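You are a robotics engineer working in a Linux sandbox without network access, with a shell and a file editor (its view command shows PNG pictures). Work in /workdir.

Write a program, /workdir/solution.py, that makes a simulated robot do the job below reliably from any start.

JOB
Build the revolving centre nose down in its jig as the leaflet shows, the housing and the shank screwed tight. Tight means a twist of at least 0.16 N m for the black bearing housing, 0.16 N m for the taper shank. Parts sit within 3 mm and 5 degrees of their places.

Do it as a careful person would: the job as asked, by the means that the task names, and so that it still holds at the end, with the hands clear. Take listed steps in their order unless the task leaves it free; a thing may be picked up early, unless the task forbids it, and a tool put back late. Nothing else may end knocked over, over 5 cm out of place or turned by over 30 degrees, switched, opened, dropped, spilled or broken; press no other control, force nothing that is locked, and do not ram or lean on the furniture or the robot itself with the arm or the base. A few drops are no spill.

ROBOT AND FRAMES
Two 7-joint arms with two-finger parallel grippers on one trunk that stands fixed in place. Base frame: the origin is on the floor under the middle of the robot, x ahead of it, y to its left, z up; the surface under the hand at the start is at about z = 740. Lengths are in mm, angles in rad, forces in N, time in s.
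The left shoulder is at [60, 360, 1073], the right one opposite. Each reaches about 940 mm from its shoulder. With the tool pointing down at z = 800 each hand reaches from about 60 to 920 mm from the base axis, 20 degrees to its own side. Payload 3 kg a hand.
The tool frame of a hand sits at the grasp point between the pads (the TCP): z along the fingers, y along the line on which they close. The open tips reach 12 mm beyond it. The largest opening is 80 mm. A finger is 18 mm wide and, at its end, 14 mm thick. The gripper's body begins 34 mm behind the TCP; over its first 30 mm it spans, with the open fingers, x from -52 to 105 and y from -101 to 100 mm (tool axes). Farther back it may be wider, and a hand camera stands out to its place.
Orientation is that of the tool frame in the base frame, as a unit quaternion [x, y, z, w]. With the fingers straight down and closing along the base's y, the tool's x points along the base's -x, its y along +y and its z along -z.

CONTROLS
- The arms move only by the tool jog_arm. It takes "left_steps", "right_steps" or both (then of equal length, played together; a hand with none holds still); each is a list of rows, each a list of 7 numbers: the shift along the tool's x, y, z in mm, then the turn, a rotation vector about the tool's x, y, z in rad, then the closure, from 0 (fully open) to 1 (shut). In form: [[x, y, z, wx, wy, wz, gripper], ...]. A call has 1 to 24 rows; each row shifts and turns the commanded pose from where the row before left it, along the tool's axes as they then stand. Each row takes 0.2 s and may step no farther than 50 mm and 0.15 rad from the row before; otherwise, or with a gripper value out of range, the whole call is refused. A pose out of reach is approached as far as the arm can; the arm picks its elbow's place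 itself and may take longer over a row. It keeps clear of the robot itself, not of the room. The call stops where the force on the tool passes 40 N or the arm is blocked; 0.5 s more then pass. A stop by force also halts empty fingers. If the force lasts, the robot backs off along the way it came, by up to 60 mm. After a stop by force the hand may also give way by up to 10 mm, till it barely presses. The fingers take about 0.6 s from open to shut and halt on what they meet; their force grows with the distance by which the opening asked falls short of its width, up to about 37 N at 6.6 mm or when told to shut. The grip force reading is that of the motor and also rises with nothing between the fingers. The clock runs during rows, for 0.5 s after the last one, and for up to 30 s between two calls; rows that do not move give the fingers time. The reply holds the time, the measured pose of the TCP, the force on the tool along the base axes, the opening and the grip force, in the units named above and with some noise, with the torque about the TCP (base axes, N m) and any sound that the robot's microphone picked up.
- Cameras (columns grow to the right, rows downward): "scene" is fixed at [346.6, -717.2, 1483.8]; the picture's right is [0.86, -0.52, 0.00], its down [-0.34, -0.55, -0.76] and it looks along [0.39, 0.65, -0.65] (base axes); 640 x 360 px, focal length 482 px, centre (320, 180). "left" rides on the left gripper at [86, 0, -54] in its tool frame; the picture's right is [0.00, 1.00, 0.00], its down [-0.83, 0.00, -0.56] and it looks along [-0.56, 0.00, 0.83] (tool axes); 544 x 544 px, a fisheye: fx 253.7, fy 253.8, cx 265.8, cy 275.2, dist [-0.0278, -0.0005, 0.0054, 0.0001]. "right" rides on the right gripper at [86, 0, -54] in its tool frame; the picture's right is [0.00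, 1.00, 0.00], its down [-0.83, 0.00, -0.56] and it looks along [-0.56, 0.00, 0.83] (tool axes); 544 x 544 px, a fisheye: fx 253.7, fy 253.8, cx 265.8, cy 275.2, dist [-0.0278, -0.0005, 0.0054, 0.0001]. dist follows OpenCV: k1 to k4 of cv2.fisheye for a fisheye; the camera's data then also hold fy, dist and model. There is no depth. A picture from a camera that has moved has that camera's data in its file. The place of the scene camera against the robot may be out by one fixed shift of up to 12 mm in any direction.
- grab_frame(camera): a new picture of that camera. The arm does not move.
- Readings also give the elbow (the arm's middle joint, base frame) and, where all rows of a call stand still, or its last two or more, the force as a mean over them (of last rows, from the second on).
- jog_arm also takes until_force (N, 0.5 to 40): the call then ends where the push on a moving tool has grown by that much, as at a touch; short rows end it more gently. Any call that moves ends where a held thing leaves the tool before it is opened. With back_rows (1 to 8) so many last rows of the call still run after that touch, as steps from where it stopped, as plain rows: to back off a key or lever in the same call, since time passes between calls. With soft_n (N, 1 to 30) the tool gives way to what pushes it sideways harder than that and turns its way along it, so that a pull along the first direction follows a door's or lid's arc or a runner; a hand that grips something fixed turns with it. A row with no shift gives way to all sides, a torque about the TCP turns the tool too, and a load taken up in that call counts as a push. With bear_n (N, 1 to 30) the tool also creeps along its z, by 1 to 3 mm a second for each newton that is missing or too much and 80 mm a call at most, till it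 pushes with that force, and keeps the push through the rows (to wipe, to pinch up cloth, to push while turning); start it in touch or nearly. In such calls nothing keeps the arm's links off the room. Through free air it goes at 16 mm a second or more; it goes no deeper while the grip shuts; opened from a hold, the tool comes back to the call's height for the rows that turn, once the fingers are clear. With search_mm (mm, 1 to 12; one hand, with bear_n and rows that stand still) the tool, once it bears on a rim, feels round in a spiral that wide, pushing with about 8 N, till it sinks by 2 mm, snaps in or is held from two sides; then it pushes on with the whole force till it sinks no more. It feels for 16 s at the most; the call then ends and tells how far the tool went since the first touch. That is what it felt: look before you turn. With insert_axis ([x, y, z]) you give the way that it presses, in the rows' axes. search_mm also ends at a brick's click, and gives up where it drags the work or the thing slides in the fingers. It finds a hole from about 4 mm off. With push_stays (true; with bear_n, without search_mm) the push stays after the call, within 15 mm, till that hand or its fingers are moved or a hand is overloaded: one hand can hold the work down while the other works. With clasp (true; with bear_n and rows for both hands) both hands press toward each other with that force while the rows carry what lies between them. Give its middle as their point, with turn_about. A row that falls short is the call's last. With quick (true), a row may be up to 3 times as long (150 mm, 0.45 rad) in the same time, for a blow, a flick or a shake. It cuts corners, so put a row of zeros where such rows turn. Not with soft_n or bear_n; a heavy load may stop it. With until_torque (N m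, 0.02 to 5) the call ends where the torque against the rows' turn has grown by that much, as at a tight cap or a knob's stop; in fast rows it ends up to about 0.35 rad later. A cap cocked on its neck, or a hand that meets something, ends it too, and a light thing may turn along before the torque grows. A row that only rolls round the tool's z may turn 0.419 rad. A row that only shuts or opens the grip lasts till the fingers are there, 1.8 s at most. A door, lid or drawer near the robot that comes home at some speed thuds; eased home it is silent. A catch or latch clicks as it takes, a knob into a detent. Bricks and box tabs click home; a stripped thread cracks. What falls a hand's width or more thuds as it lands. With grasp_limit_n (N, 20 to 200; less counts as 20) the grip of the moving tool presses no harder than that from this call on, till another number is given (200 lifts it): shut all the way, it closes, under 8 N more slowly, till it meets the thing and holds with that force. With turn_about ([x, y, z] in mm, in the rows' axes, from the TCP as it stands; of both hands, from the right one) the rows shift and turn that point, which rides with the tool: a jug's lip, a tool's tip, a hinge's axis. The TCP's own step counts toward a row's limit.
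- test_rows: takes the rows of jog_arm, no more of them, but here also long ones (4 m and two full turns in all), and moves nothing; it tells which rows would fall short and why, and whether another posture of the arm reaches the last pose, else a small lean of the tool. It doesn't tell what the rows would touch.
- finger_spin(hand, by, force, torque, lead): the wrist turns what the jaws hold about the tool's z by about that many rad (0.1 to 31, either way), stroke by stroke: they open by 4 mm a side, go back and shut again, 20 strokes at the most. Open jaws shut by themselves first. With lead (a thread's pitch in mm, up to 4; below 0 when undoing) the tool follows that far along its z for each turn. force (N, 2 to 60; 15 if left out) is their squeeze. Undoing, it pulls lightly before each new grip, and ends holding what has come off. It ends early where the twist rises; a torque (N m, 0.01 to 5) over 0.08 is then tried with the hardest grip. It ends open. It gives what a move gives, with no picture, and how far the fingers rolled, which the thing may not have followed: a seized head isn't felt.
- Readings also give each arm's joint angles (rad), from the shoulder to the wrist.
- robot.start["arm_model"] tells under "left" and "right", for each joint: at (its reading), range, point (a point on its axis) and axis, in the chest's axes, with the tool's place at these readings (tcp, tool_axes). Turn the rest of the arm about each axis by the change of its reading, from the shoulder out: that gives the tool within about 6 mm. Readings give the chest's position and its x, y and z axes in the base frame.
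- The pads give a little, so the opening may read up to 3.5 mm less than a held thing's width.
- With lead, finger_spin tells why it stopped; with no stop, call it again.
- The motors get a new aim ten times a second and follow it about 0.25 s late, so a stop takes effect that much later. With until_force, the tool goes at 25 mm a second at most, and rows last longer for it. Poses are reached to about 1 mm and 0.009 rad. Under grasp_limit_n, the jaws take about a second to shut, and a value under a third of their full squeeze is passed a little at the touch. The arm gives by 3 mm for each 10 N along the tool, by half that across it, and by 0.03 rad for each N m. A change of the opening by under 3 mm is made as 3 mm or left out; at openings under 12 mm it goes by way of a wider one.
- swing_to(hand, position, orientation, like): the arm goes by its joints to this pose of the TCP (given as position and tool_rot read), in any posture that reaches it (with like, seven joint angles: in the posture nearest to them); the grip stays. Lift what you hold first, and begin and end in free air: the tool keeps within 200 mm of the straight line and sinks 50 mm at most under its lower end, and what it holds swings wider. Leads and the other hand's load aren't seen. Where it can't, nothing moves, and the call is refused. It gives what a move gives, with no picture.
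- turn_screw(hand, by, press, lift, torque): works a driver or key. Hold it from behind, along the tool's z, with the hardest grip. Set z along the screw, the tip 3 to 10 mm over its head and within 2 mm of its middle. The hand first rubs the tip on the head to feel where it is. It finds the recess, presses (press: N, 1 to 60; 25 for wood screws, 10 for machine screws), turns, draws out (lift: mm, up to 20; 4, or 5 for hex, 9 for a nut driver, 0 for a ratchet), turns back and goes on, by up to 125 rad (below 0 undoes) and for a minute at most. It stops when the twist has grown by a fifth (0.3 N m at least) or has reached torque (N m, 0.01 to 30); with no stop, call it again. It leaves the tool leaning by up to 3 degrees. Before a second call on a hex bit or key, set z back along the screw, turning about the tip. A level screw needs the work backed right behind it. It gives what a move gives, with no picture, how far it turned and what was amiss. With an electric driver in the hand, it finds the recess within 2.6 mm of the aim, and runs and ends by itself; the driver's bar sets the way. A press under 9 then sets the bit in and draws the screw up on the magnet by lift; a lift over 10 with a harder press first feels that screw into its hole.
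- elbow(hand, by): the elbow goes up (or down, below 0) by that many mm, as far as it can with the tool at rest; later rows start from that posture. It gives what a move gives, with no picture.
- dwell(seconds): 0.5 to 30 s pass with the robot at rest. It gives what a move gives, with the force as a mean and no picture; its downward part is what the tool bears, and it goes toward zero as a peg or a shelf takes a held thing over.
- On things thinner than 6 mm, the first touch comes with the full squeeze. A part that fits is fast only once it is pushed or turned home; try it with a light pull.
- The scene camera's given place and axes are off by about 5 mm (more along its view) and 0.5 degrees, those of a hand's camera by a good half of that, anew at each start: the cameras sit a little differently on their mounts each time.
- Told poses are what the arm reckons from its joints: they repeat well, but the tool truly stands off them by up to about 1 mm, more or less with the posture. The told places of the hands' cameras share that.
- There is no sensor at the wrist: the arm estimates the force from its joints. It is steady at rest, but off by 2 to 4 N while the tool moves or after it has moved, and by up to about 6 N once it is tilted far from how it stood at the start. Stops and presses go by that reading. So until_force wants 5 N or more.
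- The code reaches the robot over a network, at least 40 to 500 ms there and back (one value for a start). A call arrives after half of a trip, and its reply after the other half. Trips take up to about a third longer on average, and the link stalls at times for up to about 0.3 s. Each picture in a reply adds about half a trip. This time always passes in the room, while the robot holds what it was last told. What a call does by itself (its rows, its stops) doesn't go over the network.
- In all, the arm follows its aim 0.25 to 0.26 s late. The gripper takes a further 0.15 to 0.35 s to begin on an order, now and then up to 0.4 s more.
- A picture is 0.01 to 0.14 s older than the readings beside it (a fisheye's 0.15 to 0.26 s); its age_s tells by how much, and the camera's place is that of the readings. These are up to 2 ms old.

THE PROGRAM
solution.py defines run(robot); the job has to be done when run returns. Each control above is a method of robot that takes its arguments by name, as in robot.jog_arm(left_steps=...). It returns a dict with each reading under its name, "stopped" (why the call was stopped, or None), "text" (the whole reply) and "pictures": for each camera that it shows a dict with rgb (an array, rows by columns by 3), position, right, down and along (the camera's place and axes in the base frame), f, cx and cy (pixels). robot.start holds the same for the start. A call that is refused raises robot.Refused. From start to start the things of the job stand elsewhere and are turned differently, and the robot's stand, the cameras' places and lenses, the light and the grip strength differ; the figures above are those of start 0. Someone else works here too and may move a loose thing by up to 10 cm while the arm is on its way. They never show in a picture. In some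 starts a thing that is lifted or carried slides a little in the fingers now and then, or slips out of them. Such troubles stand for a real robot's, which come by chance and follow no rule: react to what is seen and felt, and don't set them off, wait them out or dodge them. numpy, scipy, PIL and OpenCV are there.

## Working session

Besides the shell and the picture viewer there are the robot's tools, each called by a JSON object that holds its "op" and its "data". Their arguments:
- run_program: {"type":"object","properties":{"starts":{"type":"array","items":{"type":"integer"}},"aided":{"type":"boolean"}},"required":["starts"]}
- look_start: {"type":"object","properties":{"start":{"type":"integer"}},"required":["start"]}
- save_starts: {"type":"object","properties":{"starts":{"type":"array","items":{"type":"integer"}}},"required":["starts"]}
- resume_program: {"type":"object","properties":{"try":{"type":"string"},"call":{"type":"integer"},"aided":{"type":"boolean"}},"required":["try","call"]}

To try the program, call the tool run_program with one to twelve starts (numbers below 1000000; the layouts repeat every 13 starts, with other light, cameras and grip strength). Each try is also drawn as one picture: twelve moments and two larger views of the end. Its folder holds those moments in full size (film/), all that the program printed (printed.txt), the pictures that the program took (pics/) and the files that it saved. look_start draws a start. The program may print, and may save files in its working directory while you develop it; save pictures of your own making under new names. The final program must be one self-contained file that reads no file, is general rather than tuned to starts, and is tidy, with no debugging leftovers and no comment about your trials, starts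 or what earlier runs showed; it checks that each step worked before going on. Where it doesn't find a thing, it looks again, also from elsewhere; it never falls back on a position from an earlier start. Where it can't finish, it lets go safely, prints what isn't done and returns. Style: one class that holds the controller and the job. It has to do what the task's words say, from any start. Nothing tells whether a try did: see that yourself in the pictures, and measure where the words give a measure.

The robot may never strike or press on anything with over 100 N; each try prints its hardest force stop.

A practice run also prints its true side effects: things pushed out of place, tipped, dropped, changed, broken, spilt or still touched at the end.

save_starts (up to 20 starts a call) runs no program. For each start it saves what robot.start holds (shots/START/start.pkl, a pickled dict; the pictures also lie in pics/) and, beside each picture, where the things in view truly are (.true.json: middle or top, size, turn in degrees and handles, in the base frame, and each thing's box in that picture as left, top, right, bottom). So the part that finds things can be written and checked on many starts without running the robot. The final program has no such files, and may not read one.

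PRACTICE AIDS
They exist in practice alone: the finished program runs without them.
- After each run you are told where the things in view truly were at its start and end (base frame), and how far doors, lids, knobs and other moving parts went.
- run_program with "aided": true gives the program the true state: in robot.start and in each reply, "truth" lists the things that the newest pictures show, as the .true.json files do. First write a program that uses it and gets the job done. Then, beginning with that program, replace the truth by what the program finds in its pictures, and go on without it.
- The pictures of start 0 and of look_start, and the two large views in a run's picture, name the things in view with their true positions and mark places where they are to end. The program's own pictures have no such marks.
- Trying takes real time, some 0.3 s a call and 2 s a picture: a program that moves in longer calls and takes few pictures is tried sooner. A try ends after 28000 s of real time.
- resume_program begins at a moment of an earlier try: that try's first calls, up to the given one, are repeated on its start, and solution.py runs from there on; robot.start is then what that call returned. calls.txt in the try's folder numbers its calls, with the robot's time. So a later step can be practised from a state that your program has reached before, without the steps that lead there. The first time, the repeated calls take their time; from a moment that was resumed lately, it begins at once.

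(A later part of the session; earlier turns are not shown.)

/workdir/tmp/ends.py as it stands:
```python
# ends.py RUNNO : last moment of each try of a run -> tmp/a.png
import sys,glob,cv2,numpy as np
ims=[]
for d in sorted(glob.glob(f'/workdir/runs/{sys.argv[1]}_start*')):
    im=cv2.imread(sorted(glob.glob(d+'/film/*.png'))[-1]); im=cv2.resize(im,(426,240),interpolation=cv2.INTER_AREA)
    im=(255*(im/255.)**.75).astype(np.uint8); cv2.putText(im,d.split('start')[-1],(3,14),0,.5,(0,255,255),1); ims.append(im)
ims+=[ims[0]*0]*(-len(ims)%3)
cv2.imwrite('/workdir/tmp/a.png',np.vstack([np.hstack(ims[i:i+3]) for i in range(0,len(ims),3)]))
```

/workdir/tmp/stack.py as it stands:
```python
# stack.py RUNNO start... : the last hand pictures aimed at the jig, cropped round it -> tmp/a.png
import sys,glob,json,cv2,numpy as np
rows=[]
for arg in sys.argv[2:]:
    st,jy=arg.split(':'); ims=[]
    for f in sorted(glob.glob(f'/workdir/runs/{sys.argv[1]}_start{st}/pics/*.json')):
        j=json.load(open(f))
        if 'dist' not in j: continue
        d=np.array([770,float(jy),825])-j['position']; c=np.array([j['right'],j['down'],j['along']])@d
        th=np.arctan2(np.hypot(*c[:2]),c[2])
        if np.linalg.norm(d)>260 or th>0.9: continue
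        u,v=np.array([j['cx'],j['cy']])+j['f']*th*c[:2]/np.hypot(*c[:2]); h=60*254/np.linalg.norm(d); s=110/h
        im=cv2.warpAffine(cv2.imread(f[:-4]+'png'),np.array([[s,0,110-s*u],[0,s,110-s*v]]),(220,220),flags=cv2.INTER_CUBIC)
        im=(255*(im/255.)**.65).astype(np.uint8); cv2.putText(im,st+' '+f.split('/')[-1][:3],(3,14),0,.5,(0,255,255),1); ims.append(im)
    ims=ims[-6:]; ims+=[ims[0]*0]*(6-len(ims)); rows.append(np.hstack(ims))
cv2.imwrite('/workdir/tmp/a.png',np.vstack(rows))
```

{"op": "run_program", "data": {"starts": [2001,2002,2003,2004,2005,2006,2007,2008,2009,2010,2011,2012]}}

```text
start 2001: the program ran to its end; ended at 890 s after 365 calls; force stops 0; side effects: none; picture: runs/031_start2001/film.png
truly, at the start (base frame, mm): bronze nose ring middle [635.0, 145.0, 751.0], turned 71.0 degrees; pointed spindle middle [636.0, -337.0, 756.0], turned 120.0 degrees; large ball bearing middle [710.0, -69.0, 745.0], turned 113.0 degrees; bronze spacer middle [748.0, 127.0, 745.0], turned -136.0 degrees; black thrust washer middle [805.0, 90.0, 762.0], turned -90.0 degrees; ball cage middle [805.0, 20.0, 762.0], turned -90.0 degrees; black thrust washer middle [805.0, -50.0, 762.0], turned -90.0 degrees; small ball bearing middle [828.0, -130.0, 744.0], turned -100.0 degrees; black bearing housing middle [936.0, -214.0, 764.0], turned 122.0 degrees; taper shank middle [802.0, -344.0, 751.0], turned 16.0 degrees
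truly, at the end (base frame, mm): bronze nose ring middle [770.0, -210.0, 787.0], turned 89.0 degrees; pointed spindle middle [770.0, -210.0, 799.0], turned 148.0 degrees; large ball bearing middle [770.0, -210.0, 807.0], turned 91.0 degrees; bronze spacer middle [770.0, -210.0, 818.0], turned 142.0 degrees; black thrust washer middle [770.0, -210.0, 825.0], turned -179.0 degrees; ball cage middle [770.0, -210.0, 829.0], turned -158.0 degrees; black thrust washer middle [770.0, -210.0, 834.0], turned -149.0 degrees; small ball bearing middle [770.0, -210.0, 840.0], turned -98.0 degrees; black bearing housing middle [770.0, -210.0, 826.0], turned -34.0 degrees; taper shank middle [770.0, -210.0, 894.0], turned -127.0 degrees
trouble: the large bearing is not where it was seen
trouble: the spacer has slipped out of the fingers
the centre is built; the housing and the shank are tight

start 2002: the program ran to its end; ended at 1019 s after 402 calls; force stops 0; side effects: none; picture: runs/031_start2002/film.png
truly, at the start (base frame, mm): bronze nose ring middle [605.0, 270.0, 751.0], turned -101.0 degrees; pointed spindle middle [860.0, -156.0, 756.0], turned -170.0 degrees; large ball bearing middle [852.0, -56.0, 745.0], turned 168.0 degrees; bronze spacer middle [738.0, 92.0, 745.0], turned 121.0 degrees; black thrust washer middle [805.0, 190.0, 762.0], turned -90.0 degrees; ball cage middle [811.0, 94.0, 750.0], turned -86.0 degrees; black thrust washer middle [805.0, 50.0, 762.0], turned -90.0 degrees; small ball bearing middle [840.0, 291.0, 744.0], turned -153.0 degrees; black bearing housing middle [778.0, -275.0, 764.0], turned -147.0 degrees; taper shank middle [840.0, -412.0, 751.0], turned 62.0 degrees
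truly, at the end (base frame, mm): bronze nose ring middle [770.0, -110.0, 787.0], turned -91.0 degrees; pointed spindle middle [770.0, -110.0, 799.0], turned 6.0 degrees; large ball bearing middle [770.0, -110.0, 807.0], turned -147.0 degrees; bronze spacer middle [770.0, -110.0, 818.0], turned 74.0 degrees; black thrust washer middle [770.0, -110.0, 825.0], turned -148.0 degrees; ball cage middle [770.0, -110.0, 829.0], turned -63.0 degrees; black thrust washer middle [770.0, -110.0, 834.0], turned -118.0 degrees; small ball bearing middle [770.0, -110.0, 840.0], turned 135.0 degrees; black bearing housing middle [770.0, -110.0, 826.0], turned -67.0 degrees; taper shank middle [770.0, -110.0, 894.0], turned -88.0 degrees
trouble: the small bearing has slipped out of the fingers
trouble: the housing did not come up with the hand
the centre is built; the housing and the shank are tight

start 2003: the program ran to its end; ended at 1157 s after 464 calls; force stops 0; side effects: none; picture: runs/031_start2003/film.png
truly, at the start (base frame, mm): bronze nose ring middle [594.0, -56.0, 751.0], turned 144.0 degrees; pointed spindle middle [686.0, -127.0, 756.0], turned 6.0 degrees; large ball bearing middle [655.0, 88.0, 745.0], turned 24.0 degrees; bronze spacer middle [748.0, 26.0, 745.0], turned -59.0 degrees; black thrust washer middle [805.0, 190.0, 762.0], turned -90.0 degrees; ball cage middle [805.0, 120.0, 762.0], turned -90.0 degrees; black thrust washer middle [805.0, 50.0, 762.0], turned -90.0 degrees; small ball bearing middle [907.0, 167.0, 744.0], turned 36.0 degrees; black bearing housing middle [871.0, -88.0, 764.0], turned 122.0 degrees; taper shank middle [648.0, -196.0, 751.0], turned -101.0 degrees
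truly, at the end (base frame, mm): bronze nose ring middle [770.0, -110.0, 787.0], turned 89.0 degrees; black bearing housing middle [770.0, -110.0, 826.0], turned -83.0 degrees; taper shank middle [770.0, -110.0, 894.0], turned 113.0 degrees
trouble: the large bearing has slipped out of the fingers
trouble: the fingers did not close on the small bearing
trouble: the shank did not come up with the hand
trouble: the shank did not come up with the hand
trouble: the shank did not come up with the hand
the centre is built; the housing and the shank are tight

start 2004: the program ran to its end; ended at 1282 s after 401 calls; force stops 0; side effects: none; picture: runs/031_start2004/film.png
truly, at the start (base frame, mm): bronze nose ring middle [848.0, 385.0, 751.0], turned -170.0 degrees; pointed spindle middle [644.0, -8.0, 756.0], turned 74.0 degrees; large ball bearing middle [717.0, 394.0, 745.0], turned 30.0 degrees; bronze spacer middle [747.0, 119.0, 745.0], turned -85.0 degrees; black thrust washer middle [805.0, 290.0, 762.0], turned -90.0 degrees; ball cage middle [800.0, 199.0, 756.0], turned -84.0 degrees; black thrust washer middle [805.0, 150.0, 762.0], turned -90.0 degrees; small ball bearing middle [864.0, 241.0, 744.0], turned 98.0 degrees; black bearing housing middle [645.0, -138.0, 764.0], turned -108.0 degrees; taper shank middle [856.0, -126.0, 751.0], turned 111.0 degrees
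truly, at the end (base frame, mm): bronze nose ring middle [770.0, -10.0, 787.0], turned 88.0 degrees; pointed spindle middle [770.0, -10.0, 799.0], turned -158.0 degrees; large ball bearing middle [770.0, -10.0, 807.0], turned 0.0 degrees; bronze spacer middle [770.0, -10.0, 818.0], turned -93.0 degrees; black thrust washer middle [770.0, -10.0, 825.0], turned -111.0 degrees; ball cage middle [770.0, -10.0, 829.0], turned 15.0 degrees; black thrust washer middle [770.0, -10.0, 834.0], turned -105.0 degrees; small ball bearing middle [770.0, -10.0, 840.0], turned 94.0 degrees; black bearing housing middle [770.0, -10.0, 826.0], turned -64.0 degrees; taper shank middle [770.0, -10.0, 894.0], turned -59.0 degrees
trouble: the spindle has slipped out of the fingers
the centre is built; the housing and the shank are tight

start 2005: the program ran to its end; ended at 956 s after 347 calls; force stops 1, the hardest at 40 N; side effects: none; picture: runs/031_start2005/film.png
truly, at the start (base frame, mm): bronze nose ring middle [643.0, -187.0, 751.0], turned 134.0 degrees; pointed spindle middle [810.0, -163.0, 756.0], turned -70.0 degrees; large ball bearing middle [668.0, -71.0, 745.0], turned -63.0 degrees; bronze spacer middle [692.0, 199.0, 745.0], turned 166.0 degrees; black thrust washer middle [805.0, 290.0, 762.0], turned -90.0 degrees; ball cage middle [805.0, 220.0, 762.0], turned -90.0 degrees; black thrust washer middle [805.0, 150.0, 762.0], turned -90.0 degrees; small ball bearing middle [629.0, 52.0, 744.0], turned 15.0 degrees; black bearing housing middle [700.0, -281.0, 764.0], turned 78.0 degrees; taper shank middle [851.0, -319.0, 751.0], turned 13.0 degrees
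truly, at the end (base frame, mm): bronze nose ring middle [770.0, -10.0, 787.0], turned 88.0 degrees; pointed spindle middle [770.0, -10.0, 799.0], turned 141.0 degrees; large ball bearing middle [770.0, -10.0, 807.0], turned -65.0 degrees; bronze spacer middle [770.0, -10.0, 818.0], turned 152.0 degrees; black thrust washer middle [770.0, -10.0, 825.0], turned -113.0 degrees; ball cage middle [770.0, -10.0, 829.0], turned -104.0 degrees; black thrust washer middle [770.0, -10.0, 834.0], turned 108.0 degrees; small ball bearing middle [770.0, -10.0, 840.0], turned 3.0 degrees; black bearing housing middle [770.0, -10.0, 826.0], turned -65.0 degrees; taper shank middle [770.0, -10.0, 894.0], turned -82.0 degrees
trouble: the washer is not in its place
the centre is built; the housing and the shank are tight

start 2006: the program ran to its end; ended at 880 s after 314 calls; force stops 1, the hardest at 40 N; side effects: none; picture: runs/031_start2006/film.png
truly, at the start (base frame, mm): bronze nose ring middle [739.0, -255.0, 751.0], turned 164.0 degrees; pointed spindle middle [708.0, -209.0, 756.0], turned 79.0 degrees; large ball bearing middle [827.0, -242.0, 745.0], turned -158.0 degrees; bronze spacer middle [724.0, 104.0, 745.0], turned 1.0 degrees; black thrust washer middle [805.0, 190.0, 762.0], turned -90.0 degrees; ball cage middle [805.0, 120.0, 762.0], turned -90.0 degrees; black thrust washer middle [805.0, 50.0, 762.0], turned -90.0 degrees; small ball bearing middle [894.0, -178.0, 744.0], turned -30.0 degrees; black bearing housing middle [641.0, 3.0, 764.0], turned 111.0 degrees; taper shank middle [708.0, -511.0, 751.0], turned -167.0 degrees
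truly, at the end (base frame, mm): bronze nose ring middle [770.0, -111.0, 787.0], turned -91.0 degrees; pointed spindle middle [770.0, -111.0, 799.0], turned -160.0 degrees; large ball bearing middle [770.0, -111.0, 807.0], turned -146.0 degrees; black thrust washer middle [770.0, -111.0, 825.0], turned -148.0 degrees; ball cage middle [770.0, -111.0, 829.0], turned -138.0 degrees; black thrust washer middle [770.0, -111.0, 834.0], turned -118.0 degrees; small ball bearing middle [770.0, -111.0, 840.0], turned -67.0 degrees; black bearing housing middle [770.0, -111.0, 826.0], turned -101.0 degrees; taper shank middle [770.0, -111.0, 894.0], turned -87.0 degrees
the centre is built; the housing and the shank are tight

start 2007: the program ran to its end; ended at 941 s after 345 calls; force stops 1, the hardest at 40 N; side effects: none; picture: runs/031_start2007/film.png
truly, at the start (base frame, mm): bronze nose ring middle [625.0, -64.0, 751.0], turned 101.0 degrees; pointed spindle middle [829.0, -251.0, 756.0], turned 127.0 degrees; large ball bearing middle [639.0, 39.0, 745.0], turned 12.0 degrees; bronze spacer middle [666.0, -240.0, 745.0], turned -23.0 degrees; black thrust washer middle [805.0, 140.0, 762.0], turned -90.0 degrees; ball cage middle [809.0, 89.0, 757.0], turned -93.0 degrees; black thrust washer middle [805.0, 0.0, 762.0], turned -90.0 degrees; small ball bearing middle [790.0, 235.0, 744.0], turned -151.0 degrees; black bearing housing middle [873.0, -19.0, 764.0], turned -43.0 degrees; taper shank middle [656.0, -417.0, 751.0], turned 70.0 degrees
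truly, at the end (base frame, mm): bronze nose ring middle [770.0, -160.0, 787.0], turned 88.0 degrees; pointed spindle middle [770.0, -160.0, 799.0], turned 176.0 degrees; large ball bearing middle [770.0, -160.0, 807.0], turned -7.0 degrees; bronze spacer middle [770.0, -160.0, 818.0], turned -22.0 degrees; black thrust washer middle [770.0, -160.0, 825.0], turned -126.0 degrees; ball cage middle [770.0, -160.0, 829.0], turned -178.0 degrees; black thrust washer middle [770.0, -160.0, 834.0], turned -145.0 degrees; small ball bearing middle [770.0, -160.0, 840.0], turned 125.0 degrees; black bearing housing middle [770.0, -160.0, 826.0], turned 35.0 degrees; taper shank middle [770.0, -160.0, 894.0], turned -102.0 degrees
the centre is built; the housing and the shank are tight

start 2008: the program ran to its end; ended at 807 s after 322 calls; force stops 1, the hardest at 40 N; side effects: none; picture: runs/031_start2008/film.png
truly, at the start (base frame, mm): bronze nose ring middle [615.0, 76.0, 751.0], turned 88.0 degrees; pointed spindle middle [707.0, -249.0, 756.0], turned 62.0 degrees; large ball bearing middle [731.0, 103.0, 745.0], turned 2.0 degrees; bronze spacer middle [881.0, -145.0, 745.0], turned 103.0 degrees; black thrust washer middle [805.0, 140.0, 762.0], turned -90.0 degrees; ball cage middle [805.0, 50.0, 757.0], turned -84.0 degrees; black thrust washer middle [805.0, 0.0, 762.0], turned -90.0 degrees; small ball bearing middle [637.0, -115.0, 744.0], turned -28.0 degrees; black bearing housing middle [595.0, -223.0, 764.0], turned -108.0 degrees; taper shank middle [810.0, -308.0, 751.0], turned 117.0 degrees
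truly, at the end (base frame, mm): bronze nose ring middle [770.0, -160.0, 787.0], turned 89.0 degrees; pointed spindle middle [770.0, -160.0, 799.0], turned -169.0 degrees; large ball bearing middle [770.0, -160.0, 807.0], turned -60.0 degrees; black thrust washer middle [770.0, -160.0, 834.0], turned -132.0 degrees; ball cage middle [770.0, -160.0, 829.0], turned -106.0 degrees; black thrust washer middle [770.0, -160.0, 825.0], turned -153.0 degrees; small ball bearing middle [770.0, -160.0, 840.0], turned -41.0 degrees; black bearing housing middle [770.0, -160.0, 826.0], turned -71.0 degrees; taper shank middle [770.0, -160.0, 894.0], turned -77.0 degrees
the centre is built; the housing and the shank are tight

start 2009: the program ran to its end; ended at 883 s after 307 calls; force stops 1, the hardest at 40 N; side effects: none; picture: runs/031_start2009/film.png
truly, at the start (base frame, mm): bronze nose ring middle [847.0, -253.0, 751.0], turned 152.0 degrees; pointed spindle middle [688.0, -231.0, 756.0], turned -26.0 degrees; large ball bearing middle [709.0, 206.0, 745.0], turned 147.0 degrees; bronze spacer middle [865.0, 94.0, 745.0], turned -145.0 degrees; black thrust washer middle [805.0, 140.0, 762.0], turned -90.0 degrees; ball cage middle [809.0, 94.0, 750.0], turned -90.0 degrees; black thrust washer middle [805.0, 0.0, 762.0], turned -90.0 degrees; small ball bearing middle [654.0, -108.0, 744.0], turned 177.0 degrees; black bearing housing middle [673.0, -341.0, 764.0], turned 114.0 degrees; taper shank middle [854.0, -574.0, 751.0], turned -10.0 degrees
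truly, at the end (base frame, mm): bronze nose ring middle [770.0, -160.0, 787.0], turned -91.0 degrees; pointed spindle middle [770.0, -160.0, 799.0], turned 40.0 degrees; large ball bearing middle [770.0, -160.0, 807.0], turned 67.0 degrees; black thrust washer middle [770.0, -160.0, 825.0], turned -132.0 degrees; ball cage middle [770.0, -160.0, 829.0], turned -172.0 degrees; black thrust washer middle [770.0, -160.0, 834.0], turned -151.0 degrees; small ball bearing middle [770.0, -160.0, 840.0], turned 145.0 degrees; black bearing housing middle [770.0, -160.0, 826.0], turned -72.0 degrees; taper shank middle [770.0, -160.0, 894.0], turned -93.0 degrees
the centre is built; the housing and the shank are tight

start 2010: the program ran to its end; ended at 1011 s after 374 calls; force stops 0; side effects: none; picture: runs/031_start2010/film.png
truly, at the start (base frame, mm): bronze nose ring middle [675.0, -81.0, 751.0], turned -76.0 degrees; pointed spindle middle [640.0, 27.0, 756.0], turned -93.0 degrees; large ball bearing middle [676.0, 167.0, 745.0], turned 40.0 degrees; bronze spacer middle [630.0, 234.0, 745.0], turned 96.0 degrees; black thrust washer middle [805.0, 290.0, 762.0], turned -90.0 degrees; ball cage middle [805.0, 220.0, 762.0], turned -90.0 degrees; black thrust washer middle [805.0, 150.0, 762.0], turned -90.0 degrees; small ball bearing middle [915.0, 349.0, 744.0], turned 127.0 degrees; black bearing housing middle [882.0, -336.0, 764.0], turned 22.0 degrees; taper shank middle [644.0, -212.0, 751.0], turned -83.0 degrees
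truly, at the end (base frame, mm): bronze nose ring middle [770.0, -10.0, 787.0], turned -91.0 degrees; black bearing housing middle [770.0, -10.0, 826.0], turned -34.0 degrees; taper shank middle [770.0, -10.0, 894.0], turned 121.0 degrees
trouble: the shank has slipped out of the fingers
the centre is built; the housing and the shank are tight

start 2011: the program ran to its end; ended at 884 s after 313 calls; force stops 0; side effects: none; picture: runs/031_start2011/film.png
truly, at the start (base frame, mm): bronze nose ring middle [633.0, 78.0, 751.0], turned -28.0 degrees; pointed spindle middle [876.0, -353.0, 756.0], turned -153.0 degrees; large ball bearing middle [837.0, -55.0, 745.0], turned -65.0 degrees; bronze spacer middle [714.0, 360.0, 745.0], turned 121.0 degrees; black thrust washer middle [805.0, 290.0, 762.0], turned -90.0 degrees; ball cage middle [803.0, 219.0, 762.0], turned -88.0 degrees; black thrust washer middle [805.0, 150.0, 762.0], turned -90.0 degrees; small ball bearing middle [633.0, -64.0, 744.0], turned 117.0 degrees; black bearing housing middle [791.0, -139.0, 764.0], turned 89.0 degrees; taper shank middle [602.0, -241.0, 751.0], turned 46.0 degrees
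truly, at the end (base frame, mm): bronze nose ring middle [770.0, -10.0, 787.0], turned -91.0 degrees; pointed spindle middle [770.0, -10.0, 799.0], turned 173.0 degrees; large ball bearing middle [770.0, -10.0, 807.0], turned -123.0 degrees; bronze spacer middle [770.0, -10.0, 818.0], turned 93.0 degrees; black thrust washer middle [770.0, -10.0, 834.0], turned -118.0 degrees; ball cage middle [770.0, -10.0, 829.0], turned -104.0 degrees; black thrust washer middle [770.0, -10.0, 825.0], turned -108.0 degrees; small ball bearing middle [770.0, -10.0, 840.0], turned 109.0 degrees; black bearing housing middle [770.0, -10.0, 826.0], turned -54.0 degrees; taper shank middle [770.0, -10.0, 894.0], turned -69.0 degrees
the centre is built; the housing and the shank are tight

start 2012: the program ran to its end; ended at 914 s after 329 calls; force stops 0; side effects: none; picture: runs/031_start2012/film.png
truly, at the start (base frame, mm): bronze nose ring middle [828.0, -230.0, 751.0], turned 84.0 degrees; pointed spindle middle [884.0, -107.0, 756.0], turned 57.0 degrees; large ball bearing middle [604.0, -122.0, 745.0], turned -53.0 degrees; bronze spacer middle [710.0, 254.0, 745.0], turned 177.0 degrees; black thrust washer middle [805.0, 190.0, 762.0], turned -90.0 degrees; ball cage middle [803.0, 144.0, 750.0], turned -95.0 degrees; black thrust washer middle [805.0, 50.0, 762.0], turned -90.0 degrees; small ball bearing middle [746.0, 22.0, 744.0], turned 59.0 degrees; black bearing housing middle [674.0, 108.0, 764.0], turned 104.0 degrees; taper shank middle [880.0, -346.0, 751.0], turned -25.0 degrees
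truly, at the end (base frame, mm): bronze nose ring middle [770.0, -110.0, 787.0], turned 89.0 degrees; pointed spindle middle [770.0, -110.0, 799.0], turned 166.0 degrees; large ball bearing middle [770.0, -110.0, 807.0], turned -66.0 degrees; bronze spacer middle [770.0, -110.0, 818.0], turned 74.0 degrees; black thrust washer middle [770.0, -110.0, 825.0], turned -152.0 degrees; ball cage middle [770.0, -110.0, 829.0], turned -179.0 degrees; black thrust washer middle [770.0, -110.0, 834.0], turned -119.0 degrees; small ball bearing middle [770.0, -110.0, 840.0], turned 36.0 degrees; black bearing housing middle [770.0, -110.0, 826.0], turned 46.0 degrees; taper shank middle [770.0, -110.0, 894.0], turned -103.0 degrees
the centre is built; the housing and the shank are tight
```

```bash
cd /workdir && cmp solution.py runs/031_start2012/solution.py && echo "solution.py is the version just run"; python3 tmp/stack.py 031 2003:-110 2010:-10 && cp tmp/a.png tmp/b.png && python3 tmp/ends.py 031
```

```text
solution.py is the version just run
```

View /workdir/tmp/a.png

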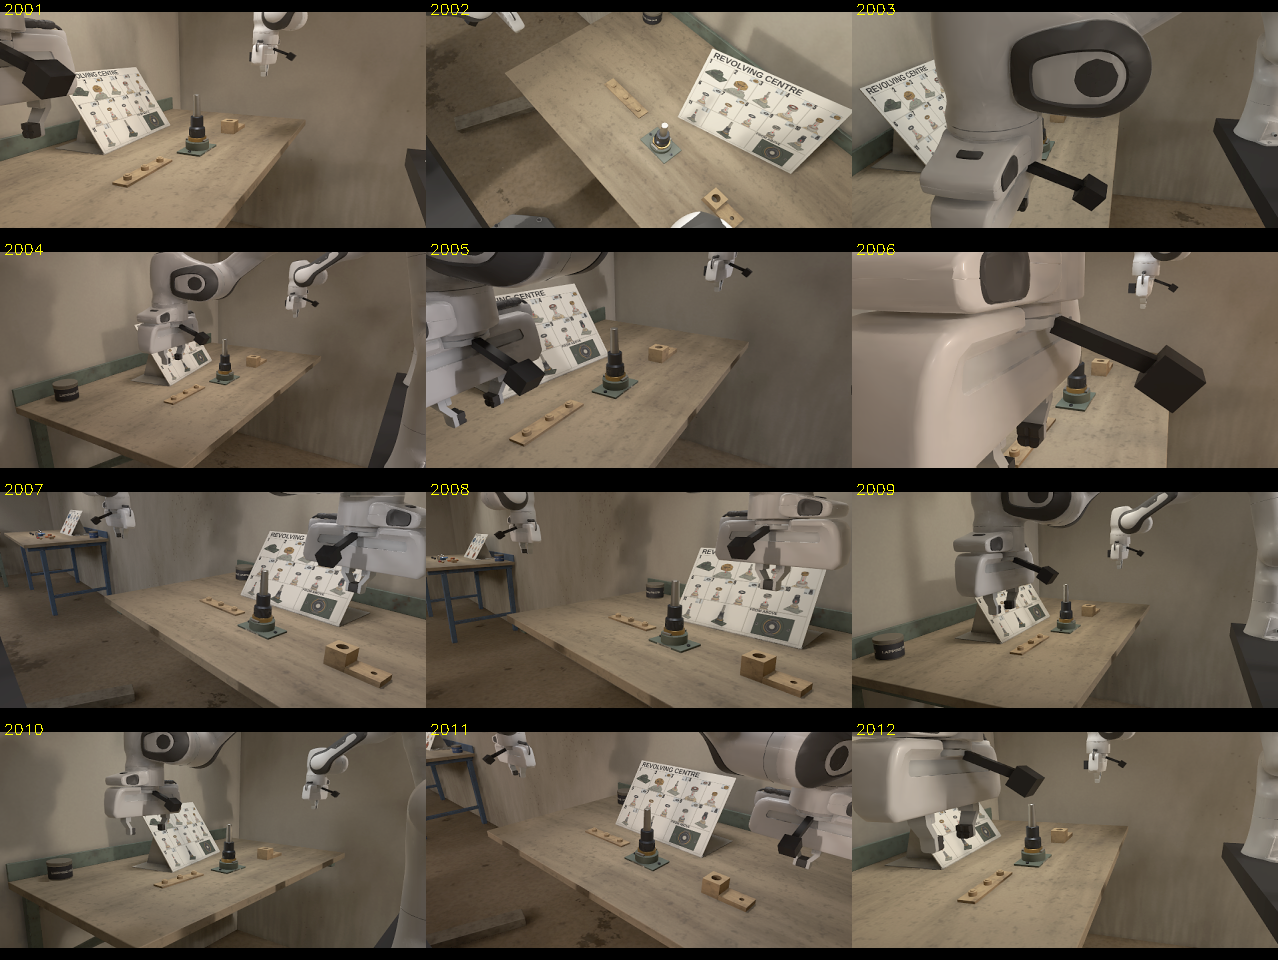

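View /workdir/tmp/b.png

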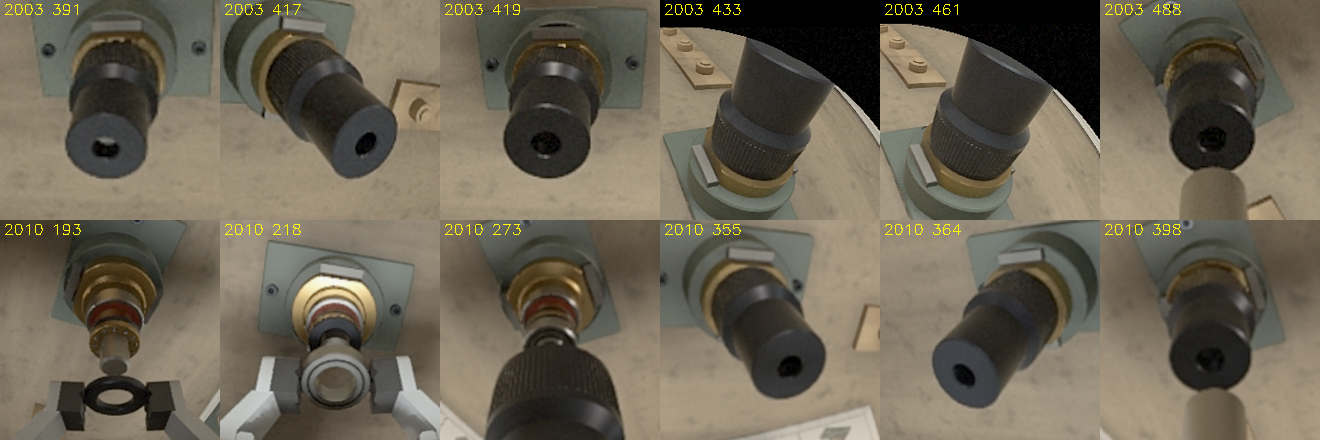

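```bash
cd /workdir && sed "s/ims=ims\[-6:\]; .*/ims=ims[:-6][-18:]; ims+=[ims[0]*0]*(-len(ims)%6); rows+=[np.hstack(ims[i:i+6]) for i in range(0,len(ims),6)]/" tmp/stack.py > tmp/stack2.py && python3 tmp/stack2.py 031 2003:-110; cat runs/031_*/printed.txt | sed -E 's/the (large bearing|small bearing|spacer|housing|shank|spindle|washer)/X/' | sort | uniq -c
```

```text
     12 the centre is built; X and the shank are tight
      4 trouble: X did not come up with the hand
      5 trouble: X has slipped out of the fingers
      1 trouble: X is not in its place
      1 trouble: X is not where it was seen
      1 trouble: the fingers did not close on X
```

View /workdir/tmp/a.png

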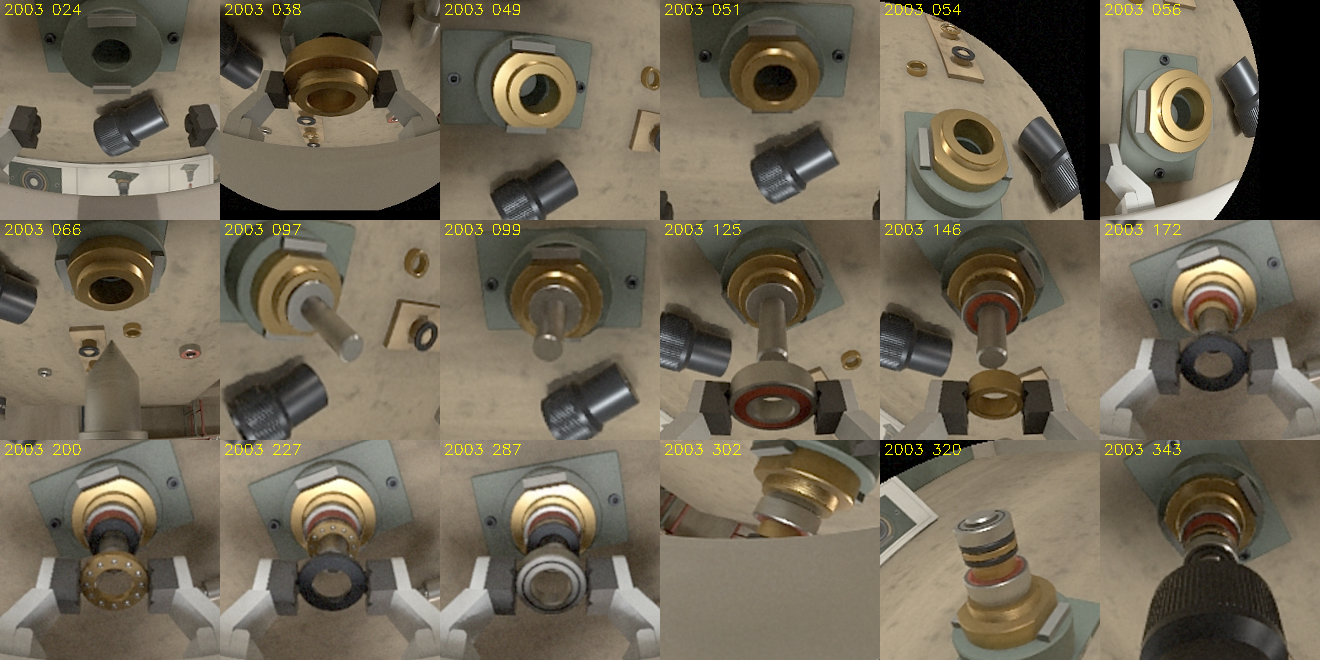

